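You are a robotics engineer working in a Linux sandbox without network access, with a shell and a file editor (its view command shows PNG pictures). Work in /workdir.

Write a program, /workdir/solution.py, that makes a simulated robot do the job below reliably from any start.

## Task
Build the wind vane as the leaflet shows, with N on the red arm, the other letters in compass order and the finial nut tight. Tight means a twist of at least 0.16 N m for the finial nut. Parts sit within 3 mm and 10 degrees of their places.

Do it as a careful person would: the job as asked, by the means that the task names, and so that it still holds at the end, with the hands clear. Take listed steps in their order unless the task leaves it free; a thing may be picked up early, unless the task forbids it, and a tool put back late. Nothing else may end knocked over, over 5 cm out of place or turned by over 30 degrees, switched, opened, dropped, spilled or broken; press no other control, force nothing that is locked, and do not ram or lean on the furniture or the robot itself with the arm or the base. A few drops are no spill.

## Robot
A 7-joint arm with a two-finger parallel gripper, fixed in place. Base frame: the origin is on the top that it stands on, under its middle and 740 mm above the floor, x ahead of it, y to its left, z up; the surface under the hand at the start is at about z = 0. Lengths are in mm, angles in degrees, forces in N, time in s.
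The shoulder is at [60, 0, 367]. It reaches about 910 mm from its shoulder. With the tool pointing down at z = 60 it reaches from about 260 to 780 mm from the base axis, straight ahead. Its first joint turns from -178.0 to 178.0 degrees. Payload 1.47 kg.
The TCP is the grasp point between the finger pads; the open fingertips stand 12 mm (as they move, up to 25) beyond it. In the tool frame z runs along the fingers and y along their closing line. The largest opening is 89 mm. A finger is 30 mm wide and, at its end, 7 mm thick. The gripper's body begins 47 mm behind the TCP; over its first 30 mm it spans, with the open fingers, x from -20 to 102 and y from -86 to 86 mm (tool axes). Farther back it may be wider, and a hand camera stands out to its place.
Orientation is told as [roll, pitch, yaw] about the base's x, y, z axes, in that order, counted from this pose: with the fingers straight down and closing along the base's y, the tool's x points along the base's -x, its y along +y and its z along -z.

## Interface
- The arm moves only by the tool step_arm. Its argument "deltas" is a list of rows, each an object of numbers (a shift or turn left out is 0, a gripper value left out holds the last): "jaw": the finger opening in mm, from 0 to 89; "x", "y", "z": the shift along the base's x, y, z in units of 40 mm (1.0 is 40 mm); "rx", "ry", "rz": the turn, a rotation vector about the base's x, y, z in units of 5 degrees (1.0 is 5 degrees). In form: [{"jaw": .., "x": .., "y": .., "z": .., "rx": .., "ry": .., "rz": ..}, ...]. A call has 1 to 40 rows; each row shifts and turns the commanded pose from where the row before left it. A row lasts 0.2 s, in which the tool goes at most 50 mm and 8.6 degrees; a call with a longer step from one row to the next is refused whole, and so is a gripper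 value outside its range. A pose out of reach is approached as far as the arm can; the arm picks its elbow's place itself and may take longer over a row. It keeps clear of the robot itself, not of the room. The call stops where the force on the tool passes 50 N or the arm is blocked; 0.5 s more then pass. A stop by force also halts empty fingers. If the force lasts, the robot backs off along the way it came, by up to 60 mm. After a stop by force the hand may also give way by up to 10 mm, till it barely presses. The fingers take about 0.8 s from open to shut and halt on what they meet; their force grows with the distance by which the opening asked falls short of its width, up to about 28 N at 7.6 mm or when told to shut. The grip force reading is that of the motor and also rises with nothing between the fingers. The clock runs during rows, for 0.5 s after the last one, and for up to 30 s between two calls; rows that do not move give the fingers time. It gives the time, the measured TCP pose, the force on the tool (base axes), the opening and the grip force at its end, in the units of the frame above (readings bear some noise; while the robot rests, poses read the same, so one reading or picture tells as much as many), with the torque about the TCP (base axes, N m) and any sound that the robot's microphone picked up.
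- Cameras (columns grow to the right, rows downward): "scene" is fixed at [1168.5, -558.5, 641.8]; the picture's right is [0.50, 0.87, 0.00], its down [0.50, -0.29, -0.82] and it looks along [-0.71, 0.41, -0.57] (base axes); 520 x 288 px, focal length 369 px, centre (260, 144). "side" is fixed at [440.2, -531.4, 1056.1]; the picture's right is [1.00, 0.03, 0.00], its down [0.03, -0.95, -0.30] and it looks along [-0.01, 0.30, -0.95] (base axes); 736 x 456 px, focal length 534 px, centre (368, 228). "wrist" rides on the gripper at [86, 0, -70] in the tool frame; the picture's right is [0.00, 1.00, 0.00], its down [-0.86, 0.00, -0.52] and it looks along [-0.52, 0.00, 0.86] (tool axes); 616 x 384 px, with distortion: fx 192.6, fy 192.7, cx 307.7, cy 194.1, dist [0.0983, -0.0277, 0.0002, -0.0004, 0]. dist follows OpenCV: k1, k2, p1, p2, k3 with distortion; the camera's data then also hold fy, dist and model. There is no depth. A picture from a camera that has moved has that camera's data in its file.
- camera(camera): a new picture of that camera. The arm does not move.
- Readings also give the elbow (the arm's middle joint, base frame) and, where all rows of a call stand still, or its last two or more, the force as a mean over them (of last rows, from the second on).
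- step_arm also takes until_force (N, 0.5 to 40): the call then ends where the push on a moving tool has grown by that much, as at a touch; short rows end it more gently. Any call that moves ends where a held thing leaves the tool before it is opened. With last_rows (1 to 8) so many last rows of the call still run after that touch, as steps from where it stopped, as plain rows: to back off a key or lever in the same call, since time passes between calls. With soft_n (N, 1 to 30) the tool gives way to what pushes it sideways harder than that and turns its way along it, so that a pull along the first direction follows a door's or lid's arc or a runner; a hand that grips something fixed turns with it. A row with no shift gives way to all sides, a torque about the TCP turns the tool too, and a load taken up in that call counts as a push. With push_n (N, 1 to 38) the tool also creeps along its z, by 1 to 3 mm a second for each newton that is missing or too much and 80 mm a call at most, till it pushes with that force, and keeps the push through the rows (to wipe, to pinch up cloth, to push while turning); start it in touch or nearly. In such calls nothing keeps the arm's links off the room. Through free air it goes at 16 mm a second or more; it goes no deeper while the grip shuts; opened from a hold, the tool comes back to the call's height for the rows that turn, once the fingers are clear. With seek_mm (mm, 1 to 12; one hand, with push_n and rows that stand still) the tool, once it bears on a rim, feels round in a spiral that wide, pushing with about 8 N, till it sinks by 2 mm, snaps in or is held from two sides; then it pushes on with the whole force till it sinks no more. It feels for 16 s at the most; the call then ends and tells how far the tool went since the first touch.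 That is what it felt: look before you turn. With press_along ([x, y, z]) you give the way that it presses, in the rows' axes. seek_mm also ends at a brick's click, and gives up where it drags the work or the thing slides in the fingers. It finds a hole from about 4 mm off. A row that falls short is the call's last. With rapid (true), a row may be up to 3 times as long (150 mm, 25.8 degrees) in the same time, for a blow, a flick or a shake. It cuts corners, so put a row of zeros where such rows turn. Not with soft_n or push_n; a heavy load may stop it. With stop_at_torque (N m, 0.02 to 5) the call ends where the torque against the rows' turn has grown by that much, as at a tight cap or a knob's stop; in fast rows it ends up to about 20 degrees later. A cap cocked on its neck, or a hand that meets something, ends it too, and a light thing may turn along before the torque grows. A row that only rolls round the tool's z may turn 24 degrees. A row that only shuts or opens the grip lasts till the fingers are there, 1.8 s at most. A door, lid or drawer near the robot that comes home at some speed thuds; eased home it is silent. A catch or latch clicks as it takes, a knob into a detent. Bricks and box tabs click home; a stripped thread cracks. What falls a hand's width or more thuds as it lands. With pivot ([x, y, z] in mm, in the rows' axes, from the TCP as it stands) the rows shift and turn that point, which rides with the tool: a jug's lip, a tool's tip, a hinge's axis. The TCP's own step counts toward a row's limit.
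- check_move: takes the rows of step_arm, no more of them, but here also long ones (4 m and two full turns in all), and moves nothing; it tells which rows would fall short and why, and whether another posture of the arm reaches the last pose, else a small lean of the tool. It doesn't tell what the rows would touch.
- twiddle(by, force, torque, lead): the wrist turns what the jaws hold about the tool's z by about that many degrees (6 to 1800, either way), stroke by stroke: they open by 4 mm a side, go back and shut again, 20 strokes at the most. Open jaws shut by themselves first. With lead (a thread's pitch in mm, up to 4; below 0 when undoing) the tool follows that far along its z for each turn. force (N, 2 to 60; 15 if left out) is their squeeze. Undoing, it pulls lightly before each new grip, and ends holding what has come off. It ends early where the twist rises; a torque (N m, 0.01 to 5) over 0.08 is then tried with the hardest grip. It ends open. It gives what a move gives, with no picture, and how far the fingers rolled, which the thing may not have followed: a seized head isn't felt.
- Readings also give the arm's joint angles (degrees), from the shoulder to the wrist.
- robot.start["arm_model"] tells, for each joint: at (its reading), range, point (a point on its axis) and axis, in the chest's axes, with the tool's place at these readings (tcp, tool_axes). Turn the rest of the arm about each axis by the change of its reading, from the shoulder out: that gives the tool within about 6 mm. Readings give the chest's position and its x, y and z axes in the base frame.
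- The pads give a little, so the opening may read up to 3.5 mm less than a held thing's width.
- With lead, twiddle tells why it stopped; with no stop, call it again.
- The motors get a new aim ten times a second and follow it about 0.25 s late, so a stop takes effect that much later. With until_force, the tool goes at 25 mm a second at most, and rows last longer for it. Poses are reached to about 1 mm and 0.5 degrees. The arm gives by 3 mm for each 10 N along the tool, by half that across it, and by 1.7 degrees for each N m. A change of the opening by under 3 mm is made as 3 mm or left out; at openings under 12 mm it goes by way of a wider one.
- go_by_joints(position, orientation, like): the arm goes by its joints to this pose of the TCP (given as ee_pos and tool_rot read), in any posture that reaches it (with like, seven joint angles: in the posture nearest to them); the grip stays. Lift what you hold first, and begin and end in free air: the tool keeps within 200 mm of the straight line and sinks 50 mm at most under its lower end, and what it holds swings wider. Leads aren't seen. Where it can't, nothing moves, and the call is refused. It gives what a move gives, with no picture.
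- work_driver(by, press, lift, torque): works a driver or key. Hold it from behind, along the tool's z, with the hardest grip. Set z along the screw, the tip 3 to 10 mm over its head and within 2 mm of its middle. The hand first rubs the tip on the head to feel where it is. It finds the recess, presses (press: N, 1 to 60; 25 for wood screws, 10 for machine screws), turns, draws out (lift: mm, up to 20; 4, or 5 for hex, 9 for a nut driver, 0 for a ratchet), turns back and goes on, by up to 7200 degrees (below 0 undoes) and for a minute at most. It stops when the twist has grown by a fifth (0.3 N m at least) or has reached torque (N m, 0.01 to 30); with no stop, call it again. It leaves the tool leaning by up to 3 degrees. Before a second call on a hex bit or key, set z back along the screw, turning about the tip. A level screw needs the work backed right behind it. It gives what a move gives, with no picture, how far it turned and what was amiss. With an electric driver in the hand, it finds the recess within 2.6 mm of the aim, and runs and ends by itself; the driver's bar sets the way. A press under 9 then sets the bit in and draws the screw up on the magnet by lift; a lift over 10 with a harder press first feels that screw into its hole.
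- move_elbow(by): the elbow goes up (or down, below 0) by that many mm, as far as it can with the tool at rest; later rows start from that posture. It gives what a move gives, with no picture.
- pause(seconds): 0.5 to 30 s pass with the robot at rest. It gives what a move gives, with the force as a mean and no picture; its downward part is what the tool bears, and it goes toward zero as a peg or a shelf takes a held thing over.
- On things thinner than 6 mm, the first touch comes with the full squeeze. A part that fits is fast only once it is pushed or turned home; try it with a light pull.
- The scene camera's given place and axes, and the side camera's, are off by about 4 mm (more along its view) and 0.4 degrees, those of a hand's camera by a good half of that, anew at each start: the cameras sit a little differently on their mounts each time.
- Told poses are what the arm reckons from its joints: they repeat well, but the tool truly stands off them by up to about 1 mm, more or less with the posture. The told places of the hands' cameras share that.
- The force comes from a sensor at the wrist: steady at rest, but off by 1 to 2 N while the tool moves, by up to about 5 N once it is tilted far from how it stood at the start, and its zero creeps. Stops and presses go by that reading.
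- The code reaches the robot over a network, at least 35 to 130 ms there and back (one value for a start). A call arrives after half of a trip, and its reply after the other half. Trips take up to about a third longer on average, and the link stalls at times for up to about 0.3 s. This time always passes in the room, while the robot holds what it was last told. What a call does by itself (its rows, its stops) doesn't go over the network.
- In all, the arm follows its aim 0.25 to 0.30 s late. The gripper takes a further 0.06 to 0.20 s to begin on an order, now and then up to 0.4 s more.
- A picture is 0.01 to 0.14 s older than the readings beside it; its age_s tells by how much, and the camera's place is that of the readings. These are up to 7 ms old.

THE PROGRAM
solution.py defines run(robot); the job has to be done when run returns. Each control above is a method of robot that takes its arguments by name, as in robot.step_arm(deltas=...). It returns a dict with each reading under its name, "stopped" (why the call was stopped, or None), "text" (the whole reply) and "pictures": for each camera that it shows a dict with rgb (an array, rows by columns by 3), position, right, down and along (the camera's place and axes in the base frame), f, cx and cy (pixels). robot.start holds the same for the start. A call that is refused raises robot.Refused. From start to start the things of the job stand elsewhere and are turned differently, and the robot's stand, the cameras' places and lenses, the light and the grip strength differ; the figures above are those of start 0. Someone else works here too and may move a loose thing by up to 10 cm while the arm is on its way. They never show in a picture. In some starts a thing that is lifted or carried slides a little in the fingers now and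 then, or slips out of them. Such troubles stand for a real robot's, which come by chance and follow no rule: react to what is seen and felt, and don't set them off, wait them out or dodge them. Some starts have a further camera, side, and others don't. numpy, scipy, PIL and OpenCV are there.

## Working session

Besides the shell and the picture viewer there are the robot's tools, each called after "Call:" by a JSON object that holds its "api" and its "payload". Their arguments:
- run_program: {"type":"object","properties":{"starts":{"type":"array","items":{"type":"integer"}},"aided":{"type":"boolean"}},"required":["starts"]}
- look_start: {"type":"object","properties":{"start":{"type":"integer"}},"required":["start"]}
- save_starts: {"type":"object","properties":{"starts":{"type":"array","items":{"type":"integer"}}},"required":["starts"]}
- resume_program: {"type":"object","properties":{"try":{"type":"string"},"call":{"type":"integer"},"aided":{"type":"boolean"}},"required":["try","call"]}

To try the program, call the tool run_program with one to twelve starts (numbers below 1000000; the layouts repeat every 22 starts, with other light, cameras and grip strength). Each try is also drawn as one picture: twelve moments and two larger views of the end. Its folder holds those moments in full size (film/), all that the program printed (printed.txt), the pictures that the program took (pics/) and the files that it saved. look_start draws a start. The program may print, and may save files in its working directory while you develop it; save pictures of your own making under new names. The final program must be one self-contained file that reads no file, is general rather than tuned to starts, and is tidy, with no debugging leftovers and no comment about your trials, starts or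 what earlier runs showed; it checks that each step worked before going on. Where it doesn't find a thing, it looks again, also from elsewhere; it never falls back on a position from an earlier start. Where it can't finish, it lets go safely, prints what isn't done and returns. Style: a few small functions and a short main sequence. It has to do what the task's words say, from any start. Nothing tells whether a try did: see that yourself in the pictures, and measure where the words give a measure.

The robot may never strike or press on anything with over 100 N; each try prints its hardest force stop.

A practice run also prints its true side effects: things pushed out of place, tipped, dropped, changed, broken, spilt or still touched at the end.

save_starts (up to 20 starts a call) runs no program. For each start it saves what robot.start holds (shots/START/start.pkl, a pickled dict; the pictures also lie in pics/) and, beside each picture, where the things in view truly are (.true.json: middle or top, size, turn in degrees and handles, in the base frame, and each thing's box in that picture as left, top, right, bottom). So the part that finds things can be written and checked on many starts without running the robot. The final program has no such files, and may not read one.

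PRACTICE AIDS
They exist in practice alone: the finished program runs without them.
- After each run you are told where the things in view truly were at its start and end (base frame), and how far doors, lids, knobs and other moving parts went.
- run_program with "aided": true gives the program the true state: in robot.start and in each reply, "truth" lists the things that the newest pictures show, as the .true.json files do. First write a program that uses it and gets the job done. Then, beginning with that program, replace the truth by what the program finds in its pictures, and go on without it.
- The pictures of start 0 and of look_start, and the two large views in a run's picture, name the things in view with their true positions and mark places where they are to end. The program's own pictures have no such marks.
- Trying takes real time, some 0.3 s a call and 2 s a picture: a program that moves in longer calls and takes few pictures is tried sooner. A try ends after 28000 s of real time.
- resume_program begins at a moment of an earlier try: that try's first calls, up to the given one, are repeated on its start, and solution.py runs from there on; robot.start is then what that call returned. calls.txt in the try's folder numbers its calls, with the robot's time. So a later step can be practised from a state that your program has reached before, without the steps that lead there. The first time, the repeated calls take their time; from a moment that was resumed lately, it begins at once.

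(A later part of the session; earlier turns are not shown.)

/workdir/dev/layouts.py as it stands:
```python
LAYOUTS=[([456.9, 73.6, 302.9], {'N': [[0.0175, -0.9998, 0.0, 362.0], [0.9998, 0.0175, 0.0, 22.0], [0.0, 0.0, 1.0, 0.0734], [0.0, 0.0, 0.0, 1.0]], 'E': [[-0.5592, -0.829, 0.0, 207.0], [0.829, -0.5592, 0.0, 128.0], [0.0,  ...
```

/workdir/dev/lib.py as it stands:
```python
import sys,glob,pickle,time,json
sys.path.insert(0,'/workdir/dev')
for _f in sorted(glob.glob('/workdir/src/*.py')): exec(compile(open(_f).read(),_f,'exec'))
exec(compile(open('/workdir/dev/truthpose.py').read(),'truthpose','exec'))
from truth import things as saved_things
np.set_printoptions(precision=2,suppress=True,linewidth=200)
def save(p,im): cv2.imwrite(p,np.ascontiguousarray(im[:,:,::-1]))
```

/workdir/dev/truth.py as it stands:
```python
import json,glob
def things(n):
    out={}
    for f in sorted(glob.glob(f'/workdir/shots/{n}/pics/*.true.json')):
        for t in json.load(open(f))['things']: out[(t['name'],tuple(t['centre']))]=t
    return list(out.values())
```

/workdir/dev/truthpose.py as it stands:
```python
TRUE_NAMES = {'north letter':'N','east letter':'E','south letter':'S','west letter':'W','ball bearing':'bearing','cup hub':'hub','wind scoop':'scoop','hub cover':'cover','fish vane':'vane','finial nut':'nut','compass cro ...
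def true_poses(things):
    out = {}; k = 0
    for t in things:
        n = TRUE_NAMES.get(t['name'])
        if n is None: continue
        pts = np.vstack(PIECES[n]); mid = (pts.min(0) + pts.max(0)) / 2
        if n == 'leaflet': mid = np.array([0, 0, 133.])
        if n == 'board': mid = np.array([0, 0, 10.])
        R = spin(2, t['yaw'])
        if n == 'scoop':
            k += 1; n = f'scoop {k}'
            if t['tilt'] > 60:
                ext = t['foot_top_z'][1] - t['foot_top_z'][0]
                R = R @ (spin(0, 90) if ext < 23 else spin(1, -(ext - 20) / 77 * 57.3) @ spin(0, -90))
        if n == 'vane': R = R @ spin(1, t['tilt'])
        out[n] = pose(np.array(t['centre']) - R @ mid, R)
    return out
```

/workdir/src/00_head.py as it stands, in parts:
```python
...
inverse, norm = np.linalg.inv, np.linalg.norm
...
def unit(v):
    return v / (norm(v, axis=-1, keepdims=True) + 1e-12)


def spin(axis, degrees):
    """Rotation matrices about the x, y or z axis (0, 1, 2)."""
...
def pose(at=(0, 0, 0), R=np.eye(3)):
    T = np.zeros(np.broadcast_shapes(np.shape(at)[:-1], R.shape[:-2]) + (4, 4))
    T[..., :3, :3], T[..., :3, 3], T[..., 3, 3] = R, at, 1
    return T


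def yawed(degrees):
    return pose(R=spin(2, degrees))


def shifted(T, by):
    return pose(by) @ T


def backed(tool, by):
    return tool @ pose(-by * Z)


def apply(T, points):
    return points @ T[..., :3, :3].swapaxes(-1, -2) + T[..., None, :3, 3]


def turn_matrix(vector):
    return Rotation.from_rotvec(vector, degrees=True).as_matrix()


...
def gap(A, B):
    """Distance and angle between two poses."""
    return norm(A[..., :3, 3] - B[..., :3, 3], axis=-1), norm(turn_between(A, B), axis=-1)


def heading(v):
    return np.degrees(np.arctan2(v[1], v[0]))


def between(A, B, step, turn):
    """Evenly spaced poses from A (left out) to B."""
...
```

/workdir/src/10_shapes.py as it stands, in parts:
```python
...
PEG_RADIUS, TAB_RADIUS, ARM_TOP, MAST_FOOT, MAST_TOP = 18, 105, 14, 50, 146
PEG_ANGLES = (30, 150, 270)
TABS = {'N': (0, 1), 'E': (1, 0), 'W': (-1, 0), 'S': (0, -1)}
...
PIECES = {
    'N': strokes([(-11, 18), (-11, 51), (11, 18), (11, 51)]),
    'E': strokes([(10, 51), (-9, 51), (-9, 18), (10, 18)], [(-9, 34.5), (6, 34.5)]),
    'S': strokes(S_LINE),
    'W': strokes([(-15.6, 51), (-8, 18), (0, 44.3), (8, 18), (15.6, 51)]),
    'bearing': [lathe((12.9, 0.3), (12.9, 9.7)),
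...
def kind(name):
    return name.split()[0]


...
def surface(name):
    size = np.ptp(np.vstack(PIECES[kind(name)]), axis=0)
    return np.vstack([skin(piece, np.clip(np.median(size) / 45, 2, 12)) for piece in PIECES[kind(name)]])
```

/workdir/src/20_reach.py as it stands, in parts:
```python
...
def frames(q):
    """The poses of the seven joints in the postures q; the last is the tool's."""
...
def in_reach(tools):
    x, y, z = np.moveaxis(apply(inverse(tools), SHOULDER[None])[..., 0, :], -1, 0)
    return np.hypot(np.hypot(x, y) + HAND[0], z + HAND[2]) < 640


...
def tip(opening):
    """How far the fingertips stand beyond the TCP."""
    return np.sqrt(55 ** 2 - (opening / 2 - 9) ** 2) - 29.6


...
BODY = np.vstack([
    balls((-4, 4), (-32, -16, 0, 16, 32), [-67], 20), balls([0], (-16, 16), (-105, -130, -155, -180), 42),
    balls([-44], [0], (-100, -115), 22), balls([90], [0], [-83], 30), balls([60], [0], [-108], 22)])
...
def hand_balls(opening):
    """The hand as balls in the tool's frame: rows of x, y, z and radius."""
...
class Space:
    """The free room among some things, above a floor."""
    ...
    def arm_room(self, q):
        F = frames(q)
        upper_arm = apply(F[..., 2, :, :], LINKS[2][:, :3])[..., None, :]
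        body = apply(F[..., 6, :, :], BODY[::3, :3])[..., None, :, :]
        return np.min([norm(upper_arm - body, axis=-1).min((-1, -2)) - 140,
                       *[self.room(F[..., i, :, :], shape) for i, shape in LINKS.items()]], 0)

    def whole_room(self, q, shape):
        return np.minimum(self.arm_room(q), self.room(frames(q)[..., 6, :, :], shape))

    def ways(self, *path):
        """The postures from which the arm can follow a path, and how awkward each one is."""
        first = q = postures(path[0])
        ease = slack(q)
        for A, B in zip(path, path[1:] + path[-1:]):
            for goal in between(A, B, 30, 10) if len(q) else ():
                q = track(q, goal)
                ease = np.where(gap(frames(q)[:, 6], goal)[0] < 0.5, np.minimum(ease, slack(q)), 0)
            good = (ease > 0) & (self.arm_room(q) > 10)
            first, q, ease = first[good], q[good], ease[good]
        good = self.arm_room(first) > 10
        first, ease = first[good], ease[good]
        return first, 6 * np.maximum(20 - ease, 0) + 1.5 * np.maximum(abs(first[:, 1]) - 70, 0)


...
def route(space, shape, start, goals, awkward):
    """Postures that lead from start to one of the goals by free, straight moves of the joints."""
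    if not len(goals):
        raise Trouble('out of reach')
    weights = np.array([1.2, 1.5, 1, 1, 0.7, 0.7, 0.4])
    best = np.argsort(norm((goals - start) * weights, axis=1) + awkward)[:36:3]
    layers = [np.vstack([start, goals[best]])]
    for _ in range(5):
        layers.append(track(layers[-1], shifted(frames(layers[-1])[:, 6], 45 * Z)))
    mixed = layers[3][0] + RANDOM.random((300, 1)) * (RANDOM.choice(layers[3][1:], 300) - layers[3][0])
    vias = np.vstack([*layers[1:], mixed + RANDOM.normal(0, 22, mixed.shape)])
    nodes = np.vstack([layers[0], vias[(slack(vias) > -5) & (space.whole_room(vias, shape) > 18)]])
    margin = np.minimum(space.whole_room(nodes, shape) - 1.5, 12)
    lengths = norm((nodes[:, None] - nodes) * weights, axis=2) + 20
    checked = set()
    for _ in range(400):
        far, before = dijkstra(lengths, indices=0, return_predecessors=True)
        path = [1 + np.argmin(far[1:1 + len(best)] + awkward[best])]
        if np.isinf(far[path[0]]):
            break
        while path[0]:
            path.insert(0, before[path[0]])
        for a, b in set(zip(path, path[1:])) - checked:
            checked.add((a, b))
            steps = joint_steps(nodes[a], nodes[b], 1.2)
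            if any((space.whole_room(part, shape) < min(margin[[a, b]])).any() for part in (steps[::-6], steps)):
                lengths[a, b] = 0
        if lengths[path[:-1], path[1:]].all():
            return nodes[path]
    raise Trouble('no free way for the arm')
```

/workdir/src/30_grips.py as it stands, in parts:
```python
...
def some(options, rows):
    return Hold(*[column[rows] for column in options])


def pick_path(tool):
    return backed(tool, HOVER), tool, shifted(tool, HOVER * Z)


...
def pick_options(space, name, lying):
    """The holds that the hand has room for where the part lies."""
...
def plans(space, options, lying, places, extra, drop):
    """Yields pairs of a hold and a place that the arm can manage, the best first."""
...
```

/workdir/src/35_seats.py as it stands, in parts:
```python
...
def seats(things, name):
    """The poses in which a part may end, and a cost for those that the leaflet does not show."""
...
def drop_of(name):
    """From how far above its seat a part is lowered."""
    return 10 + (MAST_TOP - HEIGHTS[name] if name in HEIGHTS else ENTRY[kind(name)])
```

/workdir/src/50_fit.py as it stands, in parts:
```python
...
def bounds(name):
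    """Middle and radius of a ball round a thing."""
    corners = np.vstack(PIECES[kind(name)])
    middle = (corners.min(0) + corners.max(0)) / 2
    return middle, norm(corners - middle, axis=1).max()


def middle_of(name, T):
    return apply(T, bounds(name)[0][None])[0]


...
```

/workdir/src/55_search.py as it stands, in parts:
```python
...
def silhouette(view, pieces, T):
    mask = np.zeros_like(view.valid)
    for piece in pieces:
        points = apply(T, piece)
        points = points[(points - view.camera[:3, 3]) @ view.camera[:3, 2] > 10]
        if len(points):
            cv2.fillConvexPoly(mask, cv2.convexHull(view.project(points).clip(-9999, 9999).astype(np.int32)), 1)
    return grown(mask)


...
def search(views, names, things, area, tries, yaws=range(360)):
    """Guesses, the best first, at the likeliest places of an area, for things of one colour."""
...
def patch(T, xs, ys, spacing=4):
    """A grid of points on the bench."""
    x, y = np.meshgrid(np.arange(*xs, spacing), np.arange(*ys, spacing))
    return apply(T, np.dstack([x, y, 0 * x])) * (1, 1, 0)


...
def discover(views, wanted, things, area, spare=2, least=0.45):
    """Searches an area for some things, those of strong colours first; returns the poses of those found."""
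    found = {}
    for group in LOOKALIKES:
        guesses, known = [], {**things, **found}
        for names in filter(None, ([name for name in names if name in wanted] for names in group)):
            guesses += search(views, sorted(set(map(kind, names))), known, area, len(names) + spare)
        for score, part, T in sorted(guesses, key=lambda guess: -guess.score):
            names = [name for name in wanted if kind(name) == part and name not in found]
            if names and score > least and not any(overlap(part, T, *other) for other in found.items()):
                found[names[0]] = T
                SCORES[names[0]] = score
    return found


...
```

View /tmp/a.png

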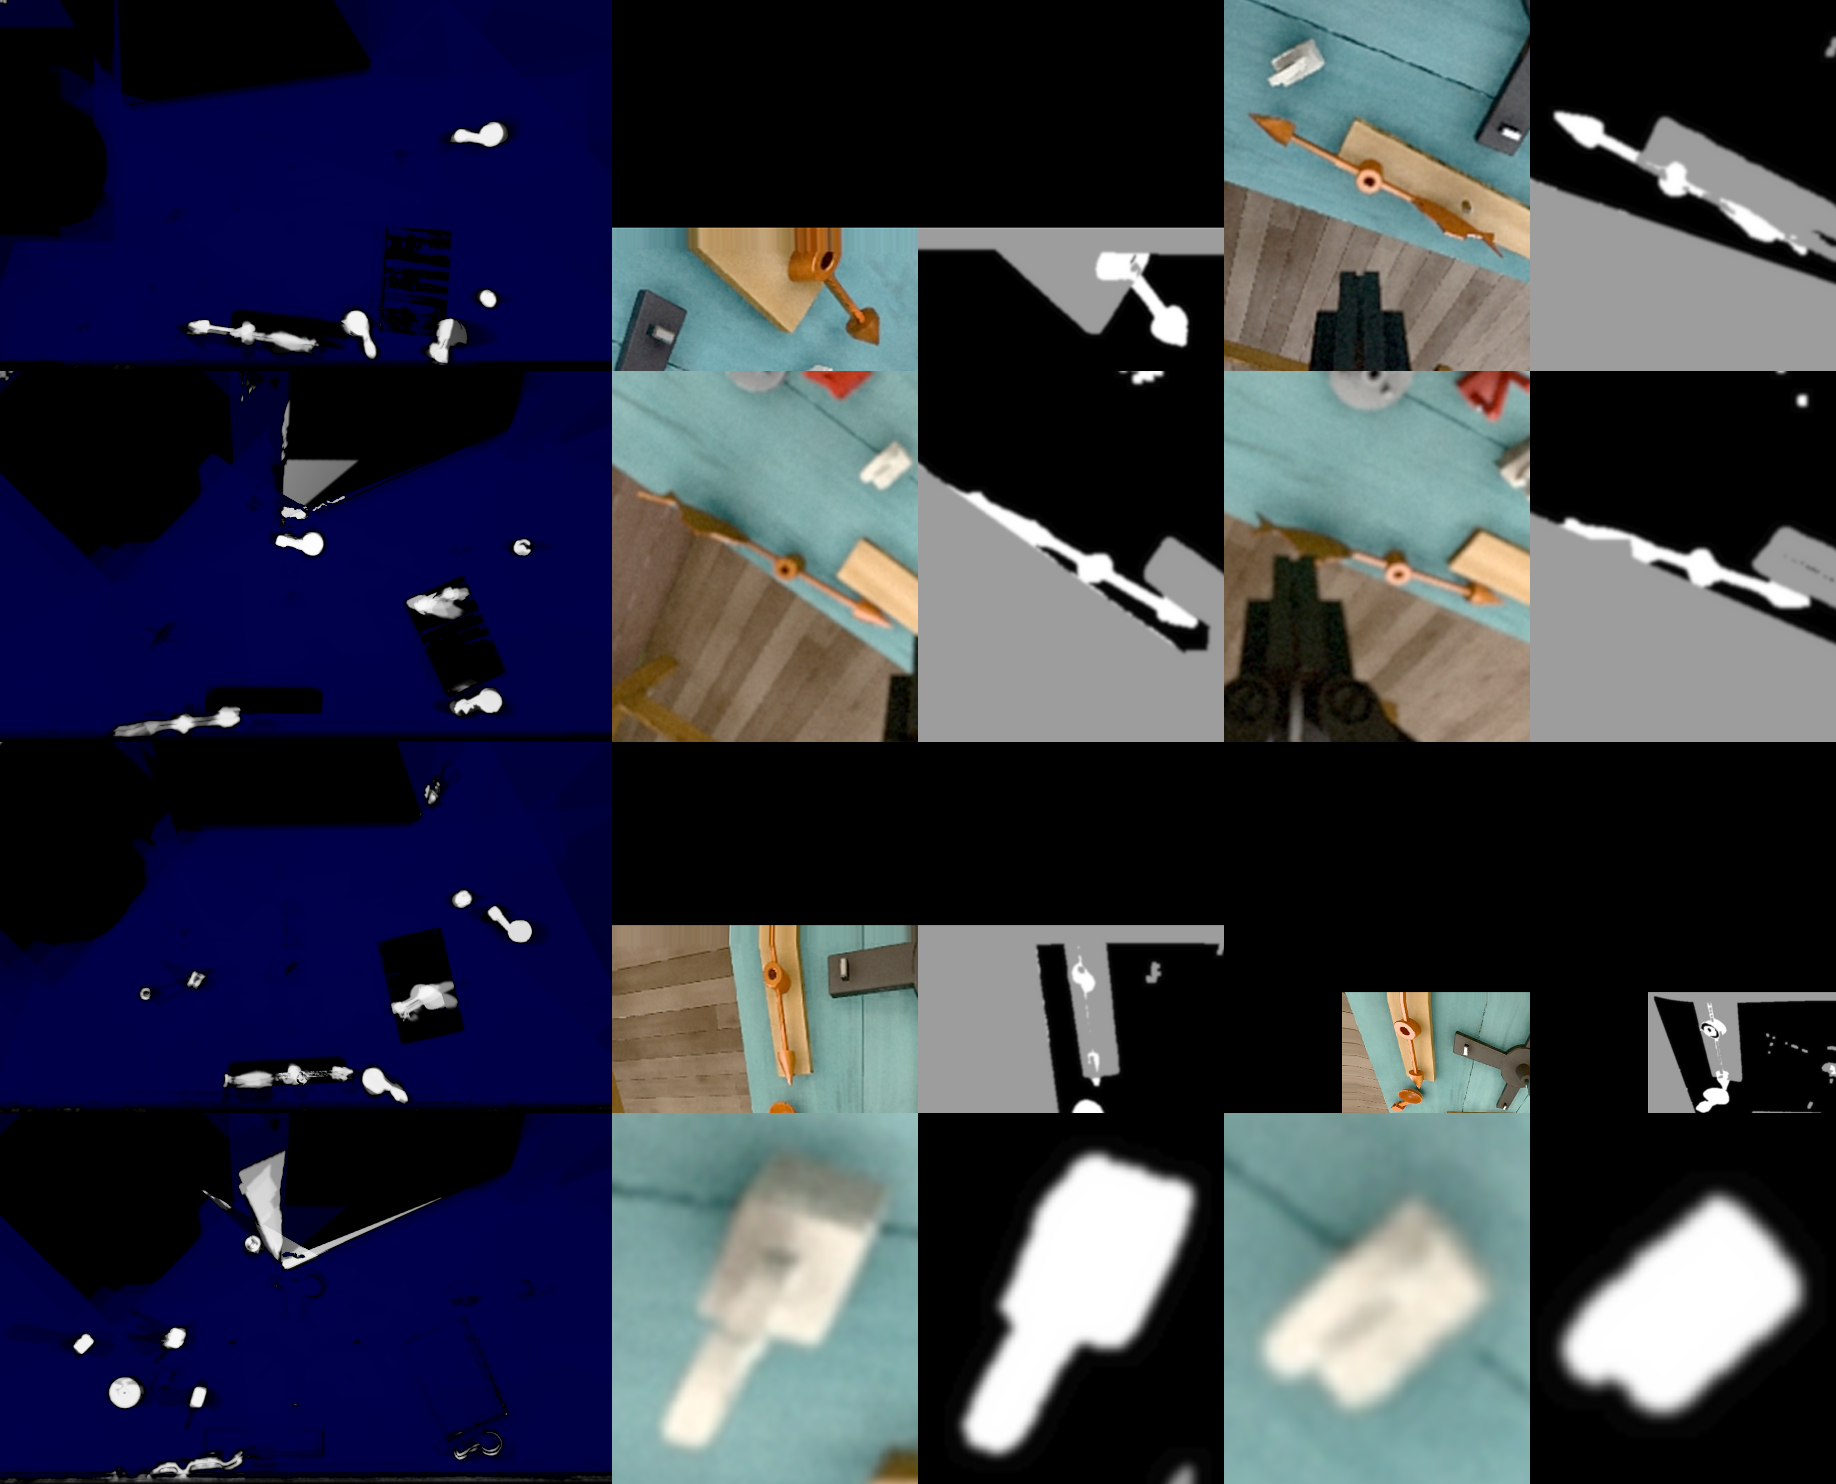

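```bash
cd /workdir && python - <<'E'
s=open('src/55_search.py').read()
s=s.replace("""        points = apply(T, piece)
        points = points[(points - view""","""        points = apply(T, np.linspace(piece[:, None], piece, 12).reshape(-1, 3) if len(piece) == 8 else piece)
        points = points[(points - view""")
s=s.replace("""        for names in filter(None, ([name for name in names if name in wanted] for names in group)):
            guesses += search(views, sorted(set(map(kind, names))), known, area, len(names) + spare)""","""        group = [[name for name in names if name in wanted] for names in group]
        for names in filter(None, group):
            guesses += search(views, sorted(set(map(kind, names))), known, area, sum(map(len, group)) + spare)""")
s=s.replace("spare=2","spare=1")
open('src/55_search.py','w').write(s)
s=open('src/20_reach.py').read()
s=s.replace("""    weights = np.array([1.2, 1.5, 1, 1, 0.7, 0.7, 0.4])
""","""    weights, ends = np.array([1.2, 1.5, 1, 1, 0.7, 0.7, 0.4]), frames(np.array([start, goals[0]]))[:, 6, :2, 3]

    def room(q):
        \"\"\"Away from both ends the hand also keeps above any part that may have been moved.\"\"\"
        tools = frames(q)[:, 6]
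        lowest = (apply(tools, shape[:, :3])[..., 2] - shape[:, 3]).min(-1)
        away = norm(tools[:, None, :2, 3] - ends, axis=-1).min(-1)
        return np.min([space.arm_room(q), space.room(tools, shape), lowest - np.minimum(0.7 * away - 30, 50)], 0)

""")
s=s.replace("space.whole_room(vias, shape)","room(vias)").replace("space.whole_room(nodes, shape)","room(nodes)").replace("space.whole_room(part, shape)","room(part)")
a=s.index("    def whole_room"); b=s.index("    def ways")
s=s[:a]+s[b:]
open('src/20_reach.py','w').write(s)
E
cat > dev/offline.py <<'E'
exec(open('/workdir/dev/lib.py').read())
exec(open('/workdir/dev/layouts.py').read())
ORDER=['N','E','W','S','bearing','hub','scoop 1','scoop 2','scoop 3','cover','vane','nut']
def world(i):
    th={k:np.array(v) for k,v in LAYOUTS[i][1].items()}
    th['stand']=pose(); th['walls']=th['cross'].copy(); return th
E
cat > /tmp/g.py <<'E'
exec(open('/workdir/dev/offline.py').read())
for i in range(int(sys.argv[1]),22,2):
    th=world(i); out=[]; t=time.time()
    for name in ORDER:
        if name not in th: out.append(name+':absent'); continue
        sp=Space({k:v for k,v in th.items() if k!=name}); op=pick_options(sp,name,th[name]); n0=len(op.cost)
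        allop=op
        if name=='nut': op=some(op,(op.tool[:,2,2]<-.999)&(norm(op.tool[:,:2,3],axis=1)<.1))
        pl,ex=seats(th,name)
        if name in('hub','vane'): pl,ex=pl[ex==0],0
        p=next(plans(sp,op,th[name],pl,ex,drop_of(name)),None) if len(op.cost) else None
        if p is None:
            ok=next((j for j in np.argsort(allop.cost)[:400] if len(sp.ways(*pick_path(th[name]@allop.tool[j]))[0])),None)
            out.append(f'{name}:{"STAGE" if ok is not None else "NOPICK"}(n{n0} r{norm(th[name][:2,3]):.0f} az{heading(th[name][:2,3]):.0f})')
        th[name]=p.place if p else pl[0]
    print(i,f'{time.time()-t:.0f}s',*out,flush=True)
E
python /tmp/g.py 0 > /tmp/a.txt 2>&1 & python /tmp/g.py 1 > /tmp/b.txt 2>&1; wait; cat /tmp/a.txt /tmp/b.txt | sort -n
```

```text
    th=world(i); out=[]; t=time.time()
    th=world(i); out=[]; t=time.time()
  File "/tmp/g.py", line 3, in <module>
  File "/tmp/g.py", line 3, in <module>
  File "<string>", line 5, in world
  File "<string>", line 5, in world
0 16s
IndexError: list index out of range
IndexError: list index out of range
Traceback (most recent call last):
Traceback (most recent call last):
1 17s scoop 3:STAGE(n863 r712 az-33)
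2 9s
3 11s
```

```bash
cd /workdir && cat dev/truth.py && cat > dev/offline.py <<'E'
exec(open('/workdir/dev/lib.py').read())
ORDER=['N','E','W','S','bearing','hub','scoop 1','scoop 2','scoop 3','cover','vane','nut']
def world(i):
    t=saved_things(i); th=true_poses(t.values() if isinstance(t,dict) else t)
    th['stand']=pose()
    if 'cross' in th: th['walls']=th['cross'].copy()
    return th
E
sed -i "s/    th=world(i); out=\[\]; t=time.time()/    th=world(i); out=[]; t=time.time()\n    if 'cross' not in th: print(i,'no cross'); continue/" /tmp/g.py
python /tmp/g.py 0 > /tmp/a.txt 2>&1 & python /tmp/g.py 1 > /tmp/b.txt 2>&1; wait; cat /tmp/a.txt /tmp/b.txt | sort -n
```

```text
import json,glob
def things(n):
    out={}
    for f in sorted(glob.glob(f'/workdir/shots/{n}/pics/*.true.json')):
        for t in json.load(open(f))['things']: out[(t['name'],tuple(t['centre']))]=t
    return list(out.values())
0 20s nut:STAGE(n243 r813 az-17)
1 18s scoop 2:STAGE(n685 r313 az-21)
2 10s S:STAGE(n1 r895 az-31)
3 10s scoop 2:STAGE(n1577 r309 az-1) scoop 3:STAGE(n526 r637 az-29) vane:NOPICK(n0 r512 az8)
4 12s
5 8s
6 11s E:STAGE(n179 r193 az-12)
7 9s
8 9s scoop 2:STAGE(n153 r810 az31) scoop 3:STAGE(n260 r788 az48)
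9 9s scoop 3:STAGE(n1420 r365 az-25)
10 7s nut:STAGE(n220 r825 az26)
11 7s scoop 1:STAGE(n106 r701 az11)
12 10s
13 7s scoop 3:STAGE(n1374 r263 az-7) nut:STAGE(n158 r180 az16)
14 8s N:NOPICK(n0 r893 az3)
15 9s
16 7s scoop 2:NOPICK(n0 r833 az26) scoop 3:STAGE(n246 r783 az42)
17 8s scoop 3:STAGE(n628 r738 az40)
18 7s
19 no cross
20 9s
21 8s scoop 3:STAGE(n246 r793 az38) nut:STAGE(n160 r845 az17)
```

```bash
cd /workdir && cat > /tmp/g.py <<'E'
exec(open('/workdir/dev/offline.py').read())
ims=[]
for i,k in ((3,'vane'),(14,'N'),(16,'scoop 2'),(2,'S'),(12,'hub'),(4,'W')):
    th=world(i); im=np.full((600,600,3),255,np.uint8); c=middle_of(k,th[k])
    for n,T in th.items():
        for pc in PIECES[kind(n)]:
            P=(apply(T,pc)-c)[:,:2]*(2,-2)+300
            cv2.polylines(im,[cv2.convexHull(P.astype(np.int32))],True,(255,0,0) if n==k else (0,0,0),1)
    cv2.line(im,(300,300),tuple(((-c[:2]+(60,0))*(2,-2)+300).astype(int).tolist()),(0,0,255),1)
    cv2.putText(im,f'{i} {k} r{norm(c[:2]):.0f} z{th[k][2,3]:.0f} zz{th[k][2,2]:.2f}',(10,30),0,.8,(0,0,0),2); ims.append(im)
save('/tmp/a.png',np.vstack([np.hstack(ims[:3]),np.hstack(ims[3:])]))
print([t for t in saved_things(3) if 'vane' in t['name']])
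E
python /tmp/g.py
```

```text
[{'name': 'fish vane', 'centre': [516.0, 71.0, 20.0], 'size': [222.0, 20.0, 40.0], 'yaw': -174.0, 'tilt': 0, 'foot_top_z': [0.0, 40.0], 'box': [382, 99, 402, 212]}, {'name': 'vane rest', 'centre': [540.0, 27.0, 12.0], 'size': [200.0, 40.0, 24.0], 'yaw': 179.0, 'tilt': 0, 'foot_top_z': [0.0, 24.0], 'box': [349, 121, 387, 211]}]
```

View /tmp/a.png

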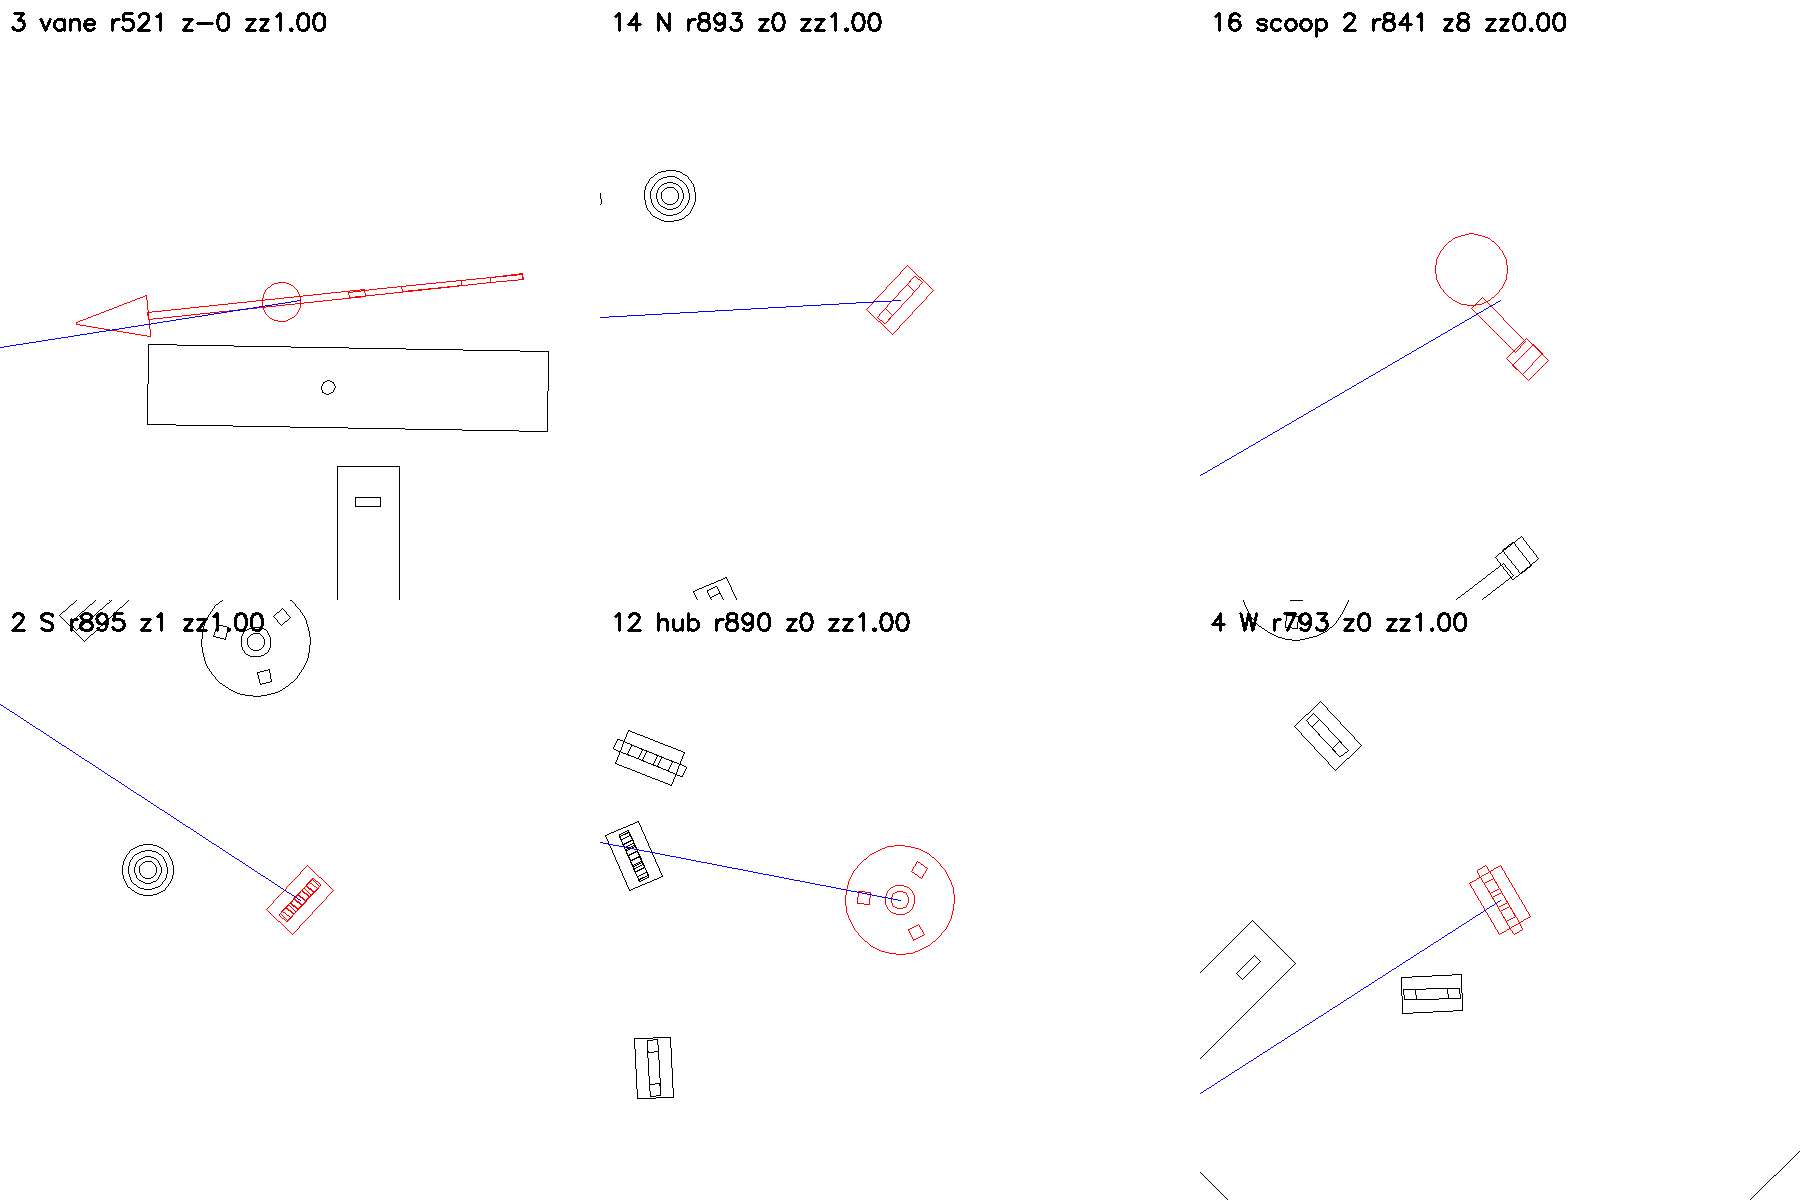

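```bash
cd /workdir
cat > src/30_grips.py <<'E'


# ---------------------------------------------------------------- ways to hold and to move a part

# tool: its pose in the frame of the held part; aim: the same before the jaws have squared the part up.
Hold = namedtuple('Hold', 'tool aim width opening cost')
Plan = namedtuple('Plan', 'hold place')


def round_sites(height, width, depths, cost=0):
    return [(height * Z, spin(2, a) @ Y, width, depths, cost) for a in range(0, 180, 15)]


def letter_sites(width):
    return [(34 * Z, Y, 5, (14, 9, 4), 0), (10 * Z, Y, 18, (6, 4), 10), (10 * Z, X, 30, (6, 4), 15),
            *[(46 * Z, X, width, (8,), 40)] * (width > 0)]


# Where a part can be pinched: middle, closing line, width, how deep the pads go (best first), cost.
SITES = {
    'N': letter_sites(28), 'E': letter_sites(25), 'W': letter_sites(0), 'S': letter_sites(25),
    'bearing': round_sites(5.2, 26, (3.5,)),
    'hub': round_sites(5.2, 54, (3.5,)),
    'scoop': [(7 * Z, Y, 15, (5, 3.5), 0), (7 * Z, Z, 14, (5, 3.5), 0), ((21, 0, 9), Z, 7.6, (4,), 20),
              *[((51.7, y, 18.9), spin(1, a) @ X, 35.6, depths, cost) for a in (0, 12, 24, 60, 90, 120, 150)
                for y, depths, cost in ((-5.5, (7, 5.5, 4), 15), (-2.5, (3,), 60))]],
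    'cover': round_sites(19, 19, (8, 5)) + round_sites(2, 54, (7, 3.5), 30),
    'vane': [(12 * Z, Y, 20, (8, 4), 0), (17.5 * Z, Y, 20, (4,), 25), (11 * Z, Z, 22, (6, 4), 20), (20 * Z, X, 20, (3.5,), 50)],
    'nut': round_sites(9, 28, (6, 4)),
}
HOVER = 45


@cache
def holds(part):
    """All holds of a kind of part in which only the pads touch it, as arrays."""
    own, found = Space({part: pose()}, -np.inf), []
    for middle, across, width, depths, cost in SITES[part]:
        ahead = unit(np.cross(across, np.cross(across, Z + 1e-6 * X)))
        for sign, side, depth in product((1, -1), (0, -6, 6, -10, 10, -12.5, 12.5), depths):
            axes = np.column_stack([np.cross(sign * across, ahead), sign * across, ahead])
            tools = pose(middle, axes @ spin(1, np.arange(0, 360, 10))) @ pose((side, 0, depth - tip(width)))
            tools = tools[own.room(tools, hand_balls(width + 3)) > 1]
            found += [(T, T, width, width + 12, cost + abs(side) + 2 * (depths[0] - depth)) for T in tools]
    return Hold(*map(np.array, zip(*found)))


def some(options, rows):
    return Hold(*[column[rows] for column in options])


def with_skewed(part, lying):
    """The holds of a part, and those that come at a thin place askew, so that the jaws turn it."""
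    options = [holds(part)]
    thin = some(options[0], options[0].width < 10)
    pinch = (thin.tool @ pose(18 * Z))[:, :3, 3]
    for turn in (-36, -18, 18, 36):
        aims = pose(pinch, turn_matrix(turn * lying[2, :3])) @ shifted(thin.tool, -pinch)
        skewed = thin._replace(aim=aims, opening=thin.opening + 24, cost=thin.cost + 40 + abs(turn))
        options.append(some(skewed, Space({part: pose()}, -np.inf).room(aims, hand_balls(40)) > 2))
    return Hold(*map(np.concatenate, zip(*options)))


def lean(tools):
    return np.degrees(np.arccos(np.clip(-tools[..., 2, 2], -1, 1)))


def pose_cost(tools):
    """Low for a tool that stands steeply, with level pads and its camera above; endless out of reach."""
    cost = lean(tools) ** 2 / 120 + 25 * abs(tools[..., 2, 1]) + 30 * np.maximum(-tools[..., 2, 0], 0)
    return np.where(in_reach(tools) & (lean(tools) < 72), cost, np.inf)


def squeeze_cost(space, tools, options):
    """Low for holds with room for the hand, both open and shut; endless for those without."""
    cost = np.full(len(tools), np.inf)
    for width, opening in set(zip(options.width, options.opening)):
        rows = np.flatnonzero((options.width == width) & (options.opening == opening))
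        for shape, least in ((BODY, 5), (hand_balls(width), 1), (hand_balls(opening), 1)):
            room = space.room(tools[rows], shape)
            rows, room = rows[room > least], room[room > least]
        cost[rows] = 5 * np.maximum(5 - room, 0)
    return cost


def pick_path(tool):
    return backed(tool, HOVER), tool, shifted(tool, HOVER * Z)


def place_path(tool, drop):
    return shifted(tool, drop * Z), tool, backed(tool, HOVER)


def usable(space, options, lying):
    """The holds that the hand has room for where the part lies."""
    options = some(options, np.isfinite(pose_cost(lying @ options.aim)))
    tools = lying @ options.aim
    options = options._replace(cost=options.cost + pose_cost(tools) + squeeze_cost(space, tools, options))
    return some(options, np.isfinite(options.cost))


def passable(space, hold, path):
    """Whether the open hand and the arm can follow a path."""
    swept = np.array(between(*path[:2], 10, 10) + between(*path[1:], 10, 10))
    return space.room(swept, hand_balls(hold.opening)).min() > 1 and len(space.ways(*path)[0]) > 0


def best_plan(space, options, lying, places, drop, extra=0, suits=lambda spot: True):
    """The best pair of a hold and a place that the arm can manage, or None."""
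    pickable = cache(lambda row: passable(space, some(options, row), pick_path(lying @ options.aim[row])))
    cost = options.cost[:, None] + extra + np.array([pose_cost(place @ options.tool) for place in places]).T
    order = np.argsort(cost, axis=None)[:np.isfinite(cost).sum()]
    for first in range(0, min(len(order), 30000), 1000):
        rows, spots = np.unravel_index(order[first:first + 1000], cost.shape)
        tools = places[spots] @ options.tool[rows]
        total = cost[rows, spots] + squeeze_cost(space, tools, some(options, rows))
        for i in np.argsort(total)[:min(np.isfinite(total).sum(), 60)]:
            hold = some(options, rows[i])
            if pickable(rows[i]) and passable(space, hold, place_path(tools[i], drop)) and suits(spots[i]):
                return Plan(hold, places[spots[i]])
E
cat > src/35_seats.py <<'E'


# ---------------------------------------------------------------- where the parts go

STEPS = ['N', 'E', 'W', 'S', 'bearing', 'hub', 'scoop 1', 'scoop 2', 'scoop 3', 'cover', 'vane', 'nut']
HEIGHTS = {'bearing': 50, 'hub': 60, 'cover': 82, 'vane': 112, 'nut': 134}
TURNS = {**dict.fromkeys('NES', [0]), 'W': [0, 180], 'hub': [0, 120, 240], 'vane': [0]}
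CLEAR = 10


def carrier(name):
    return 'hub' if kind(name) == 'scoop' else 'cross'


def without(things, *names):
    return {name: T for name, T in things.items() if name not in names}


def seats(things, name):
    """The poses in which a part may end, as the leaflet shows it."""
    if kind(name) == 'scoop':
        pegs = things['hub'] @ yawed(PEG_ANGLES) @ pose((PEG_RADIUS, 0, 8))
        others = np.array(list(without(things, name).values()))
        return np.array([peg for peg in pegs if gap(peg, others)[0].min() > 10])
    at = (*np.multiply(TABS[name], TAB_RADIUS), ARM_TOP) if name in TABS else HEIGHTS[name] * Z
    return things['cross'] @ pose(at, spin(2, TURNS.get(name, range(0, 360, 30))))


def entry(name):
    """How far above its seat a part first meets its tab, its peg or the mast."""
    return MAST_TOP - HEIGHTS[name] if name in HEIGHTS else 11.5


def direct_plan(things, name):
    """A plan that takes a part from where it lies onto its seat; bearing and nut only need starting."""
    space, options, places, drop = Space(without(things, name)), holds(kind(name)), seats(things, name), entry(name)
    if name in ('bearing', 'nut'):
        places, drop = shifted(places, (drop - 3) * Z), 3
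    if name == 'nut':
        options = some(options, (options.tool[:, 2, 2] < -0.999) & (norm(options.tool[:, :2, 3], axis=1) < 0.1))
    return best_plan(space, usable(space, options, things[name]), things[name], places, drop + CLEAR)


def free_spots(things, name):
    """A few clear places on the bench within easy reach."""
    spots = patch(things['cross'], (-480, 480), (-170, 190), 20).reshape(-1, 3)
    room = Space(without(things, name)).tree.query(spots)[0] - min(bounds(name)[1], 90)
    cost = abs(norm(spots, axis=1) - 500) + 6 * np.maximum(60 - room, 0) + 0.2 * norm(spots - things[name][:3, 3], axis=1)
    cost[norm(spots - things['cross'][:3, 3], axis=1) < 170] = np.inf
    chosen = []
    for _ in range(3):
        chosen.append(spots[cost.argmin()])
        cost[norm(spots - chosen[-1], axis=1) < 120] = np.inf
    return chosen


def attitudes(part):
    """Turns in which a part can be let go on the bench, and their costs; it settles into the first."""
    if part == 'scoop':
        return [(spin(0, roll) @ spin(2, pitch), abs(roll - 90) + abs(pitch))
                for roll, pitch in [(90, 0), (90, 40), (90, -40), (45, 0), (135, 0), (0, 0), (180, 0)]]
    tilts = range(0, 360, 30) if part in ('bearing', 'hub', 'cover') else ()
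    return [(np.eye(3), 0)] + [(spin(0, 45) @ spin(2, a), 60) for a in tilts]


def staging_plan(things, name, onward):
    """A plan that sets a part down within easy reach; with onward, so that it can be seated from there."""
    def laid(R, spot):
        points = surface(name) @ R.T
        return pose(spot - (*(R @ bounds(name)[0])[:2], points[:, 2].min()), R)

    turns, costs = zip(*attitudes(kind(name)))
    places = np.array([laid(spin(2, yaw) @ R, spot) for spot in free_spots(things, name)
                       for yaw in range(0, 360, 30) for R in turns])
    good = cache(lambda settled: not onward or direct_plan({**things, name: places[settled]}, name) is not None)
    space = Space(without(things, name))
    options = usable(space, with_skewed(kind(name), things[name]), things[name])
    return best_plan(space, options, things[name], places, 2 * CLEAR, np.resize(costs, len(places)),
                     lambda spot: good(spot - spot % len(turns)))
E
cat > /tmp/g.py <<'E'
exec(open('/workdir/dev/offline.py').read())
for i in range(int(sys.argv[1]),22,2):
    th=world(i); out=[]; t=time.time()
    if 'cross' not in th: print(i,'no cross'); continue
    for name in ORDER:
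        if name not in th: out.append(name+':absent'); continue
        p=direct_plan(th,name)
        if p is None:
            t1=time.time(); p=staging_plan(th,name,True)
            out.append(f'{name}:'+(f'STAGE(w{p.hold.width:.0f} c{p.hold.cost:.0f} lean{lean(th[name]@p.hold.aim):.0f} skew{gap(p.hold.aim,p.hold.tool)[1]:.0f} zz{p.place[2,1]:.1f}' if p else 'NONE(')+f' r{norm(th[name][:2,3]):.0f} {time.time()-t1:.0f}s)')
        elif p.hold.cost>60: out.append(f'{name}:(w{p.hold.width:.0f} c{p.hold.cost:.0f} lean{lean(th[name]@p.hold.aim):.0f}/{lean(p.place@p.hold.aim):.0f})')
        s=seats(th,name); th[name]=s[np.argmin(gap(s,p.place)[0])] if p else s[0]
    print(i,f'{time.time()-t:.0f}s',*out,flush=True)
E
python /tmp/g.py 0 > /tmp/a.txt 2>&1 & python /tmp/g.py 1 > /tmp/b.txt 2>&1; wait; cat /tmp/a.txt /tmp/b.txt | sort -n
```

```text
0 22s nut:STAGE(w28 c19 lean20 skew0 zz0.0 r813 2s)
1 20s scoop 2:NONE( r313 2s)
2 12s S:STAGE(w25 c53 lean40 skew0 zz0.0 r895 1s) scoop 3:(w36 c63 lean60/30)
3 13s scoop 2:STAGE(w36 c66 lean60 skew0 zz0.0 r309 3s)
4 12s
5 11s scoop 3:STAGE(w36 c77 lean71 skew0 zz0.0 r712 2s)
6 15s E:STAGE(w5 c26 lean10 skew0 zz0.0 r193 2s) scoop 3:(w36 c67 lean60/30)
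7 10s scoop 2:(w36 c60 lean31/60)
8 11s scoop 2:STAGE(w36 c66 lean60 skew0 zz0.0 r810 1s) scoop 3:STAGE(w36 c77 lean71 skew0 zz0.0 r788 1s)
9 15s scoop 2:STAGE(w36 c66 lean60 skew0 zz0.0 r378 2s) scoop 3:STAGE(w36 c66 lean60 skew0 zz0.0 r365 3s)
10 8s nut:STAGE(w28 c19 lean20 skew0 zz0.0 r825 1s)
11 9s scoop 1:STAGE(w14 c6 lean0 skew0 zz1.0 r701 1s) scoop 2:(w36 c68 lean67/61)
12 10s
13 9s nut:STAGE(w28 c19 lean10 skew0 zz0.0 r180 1s)
14 10s N:STAGE(w5 c85 lean50 skew18 zz0.0 r893 1s)
15 11s scoop 3:(w36 c62 lean66/62)
16 9s scoop 2:STAGE(w36 c88 lean30 skew0 zz1.0 r833 2s)
17 10s scoop 3:STAGE(w36 c73 lean70 skew0 zz0.0 r738 1s)
18 8s
19 no cross
20 9s scoop 1:(w36 c70 lean30/60)
21 10s scoop 3:STAGE(w36 c66 lean60 skew0 zz0.0 r793 1s) nut:STAGE(w28 c24 lean30 skew0 zz0.0 r845 1s)
```

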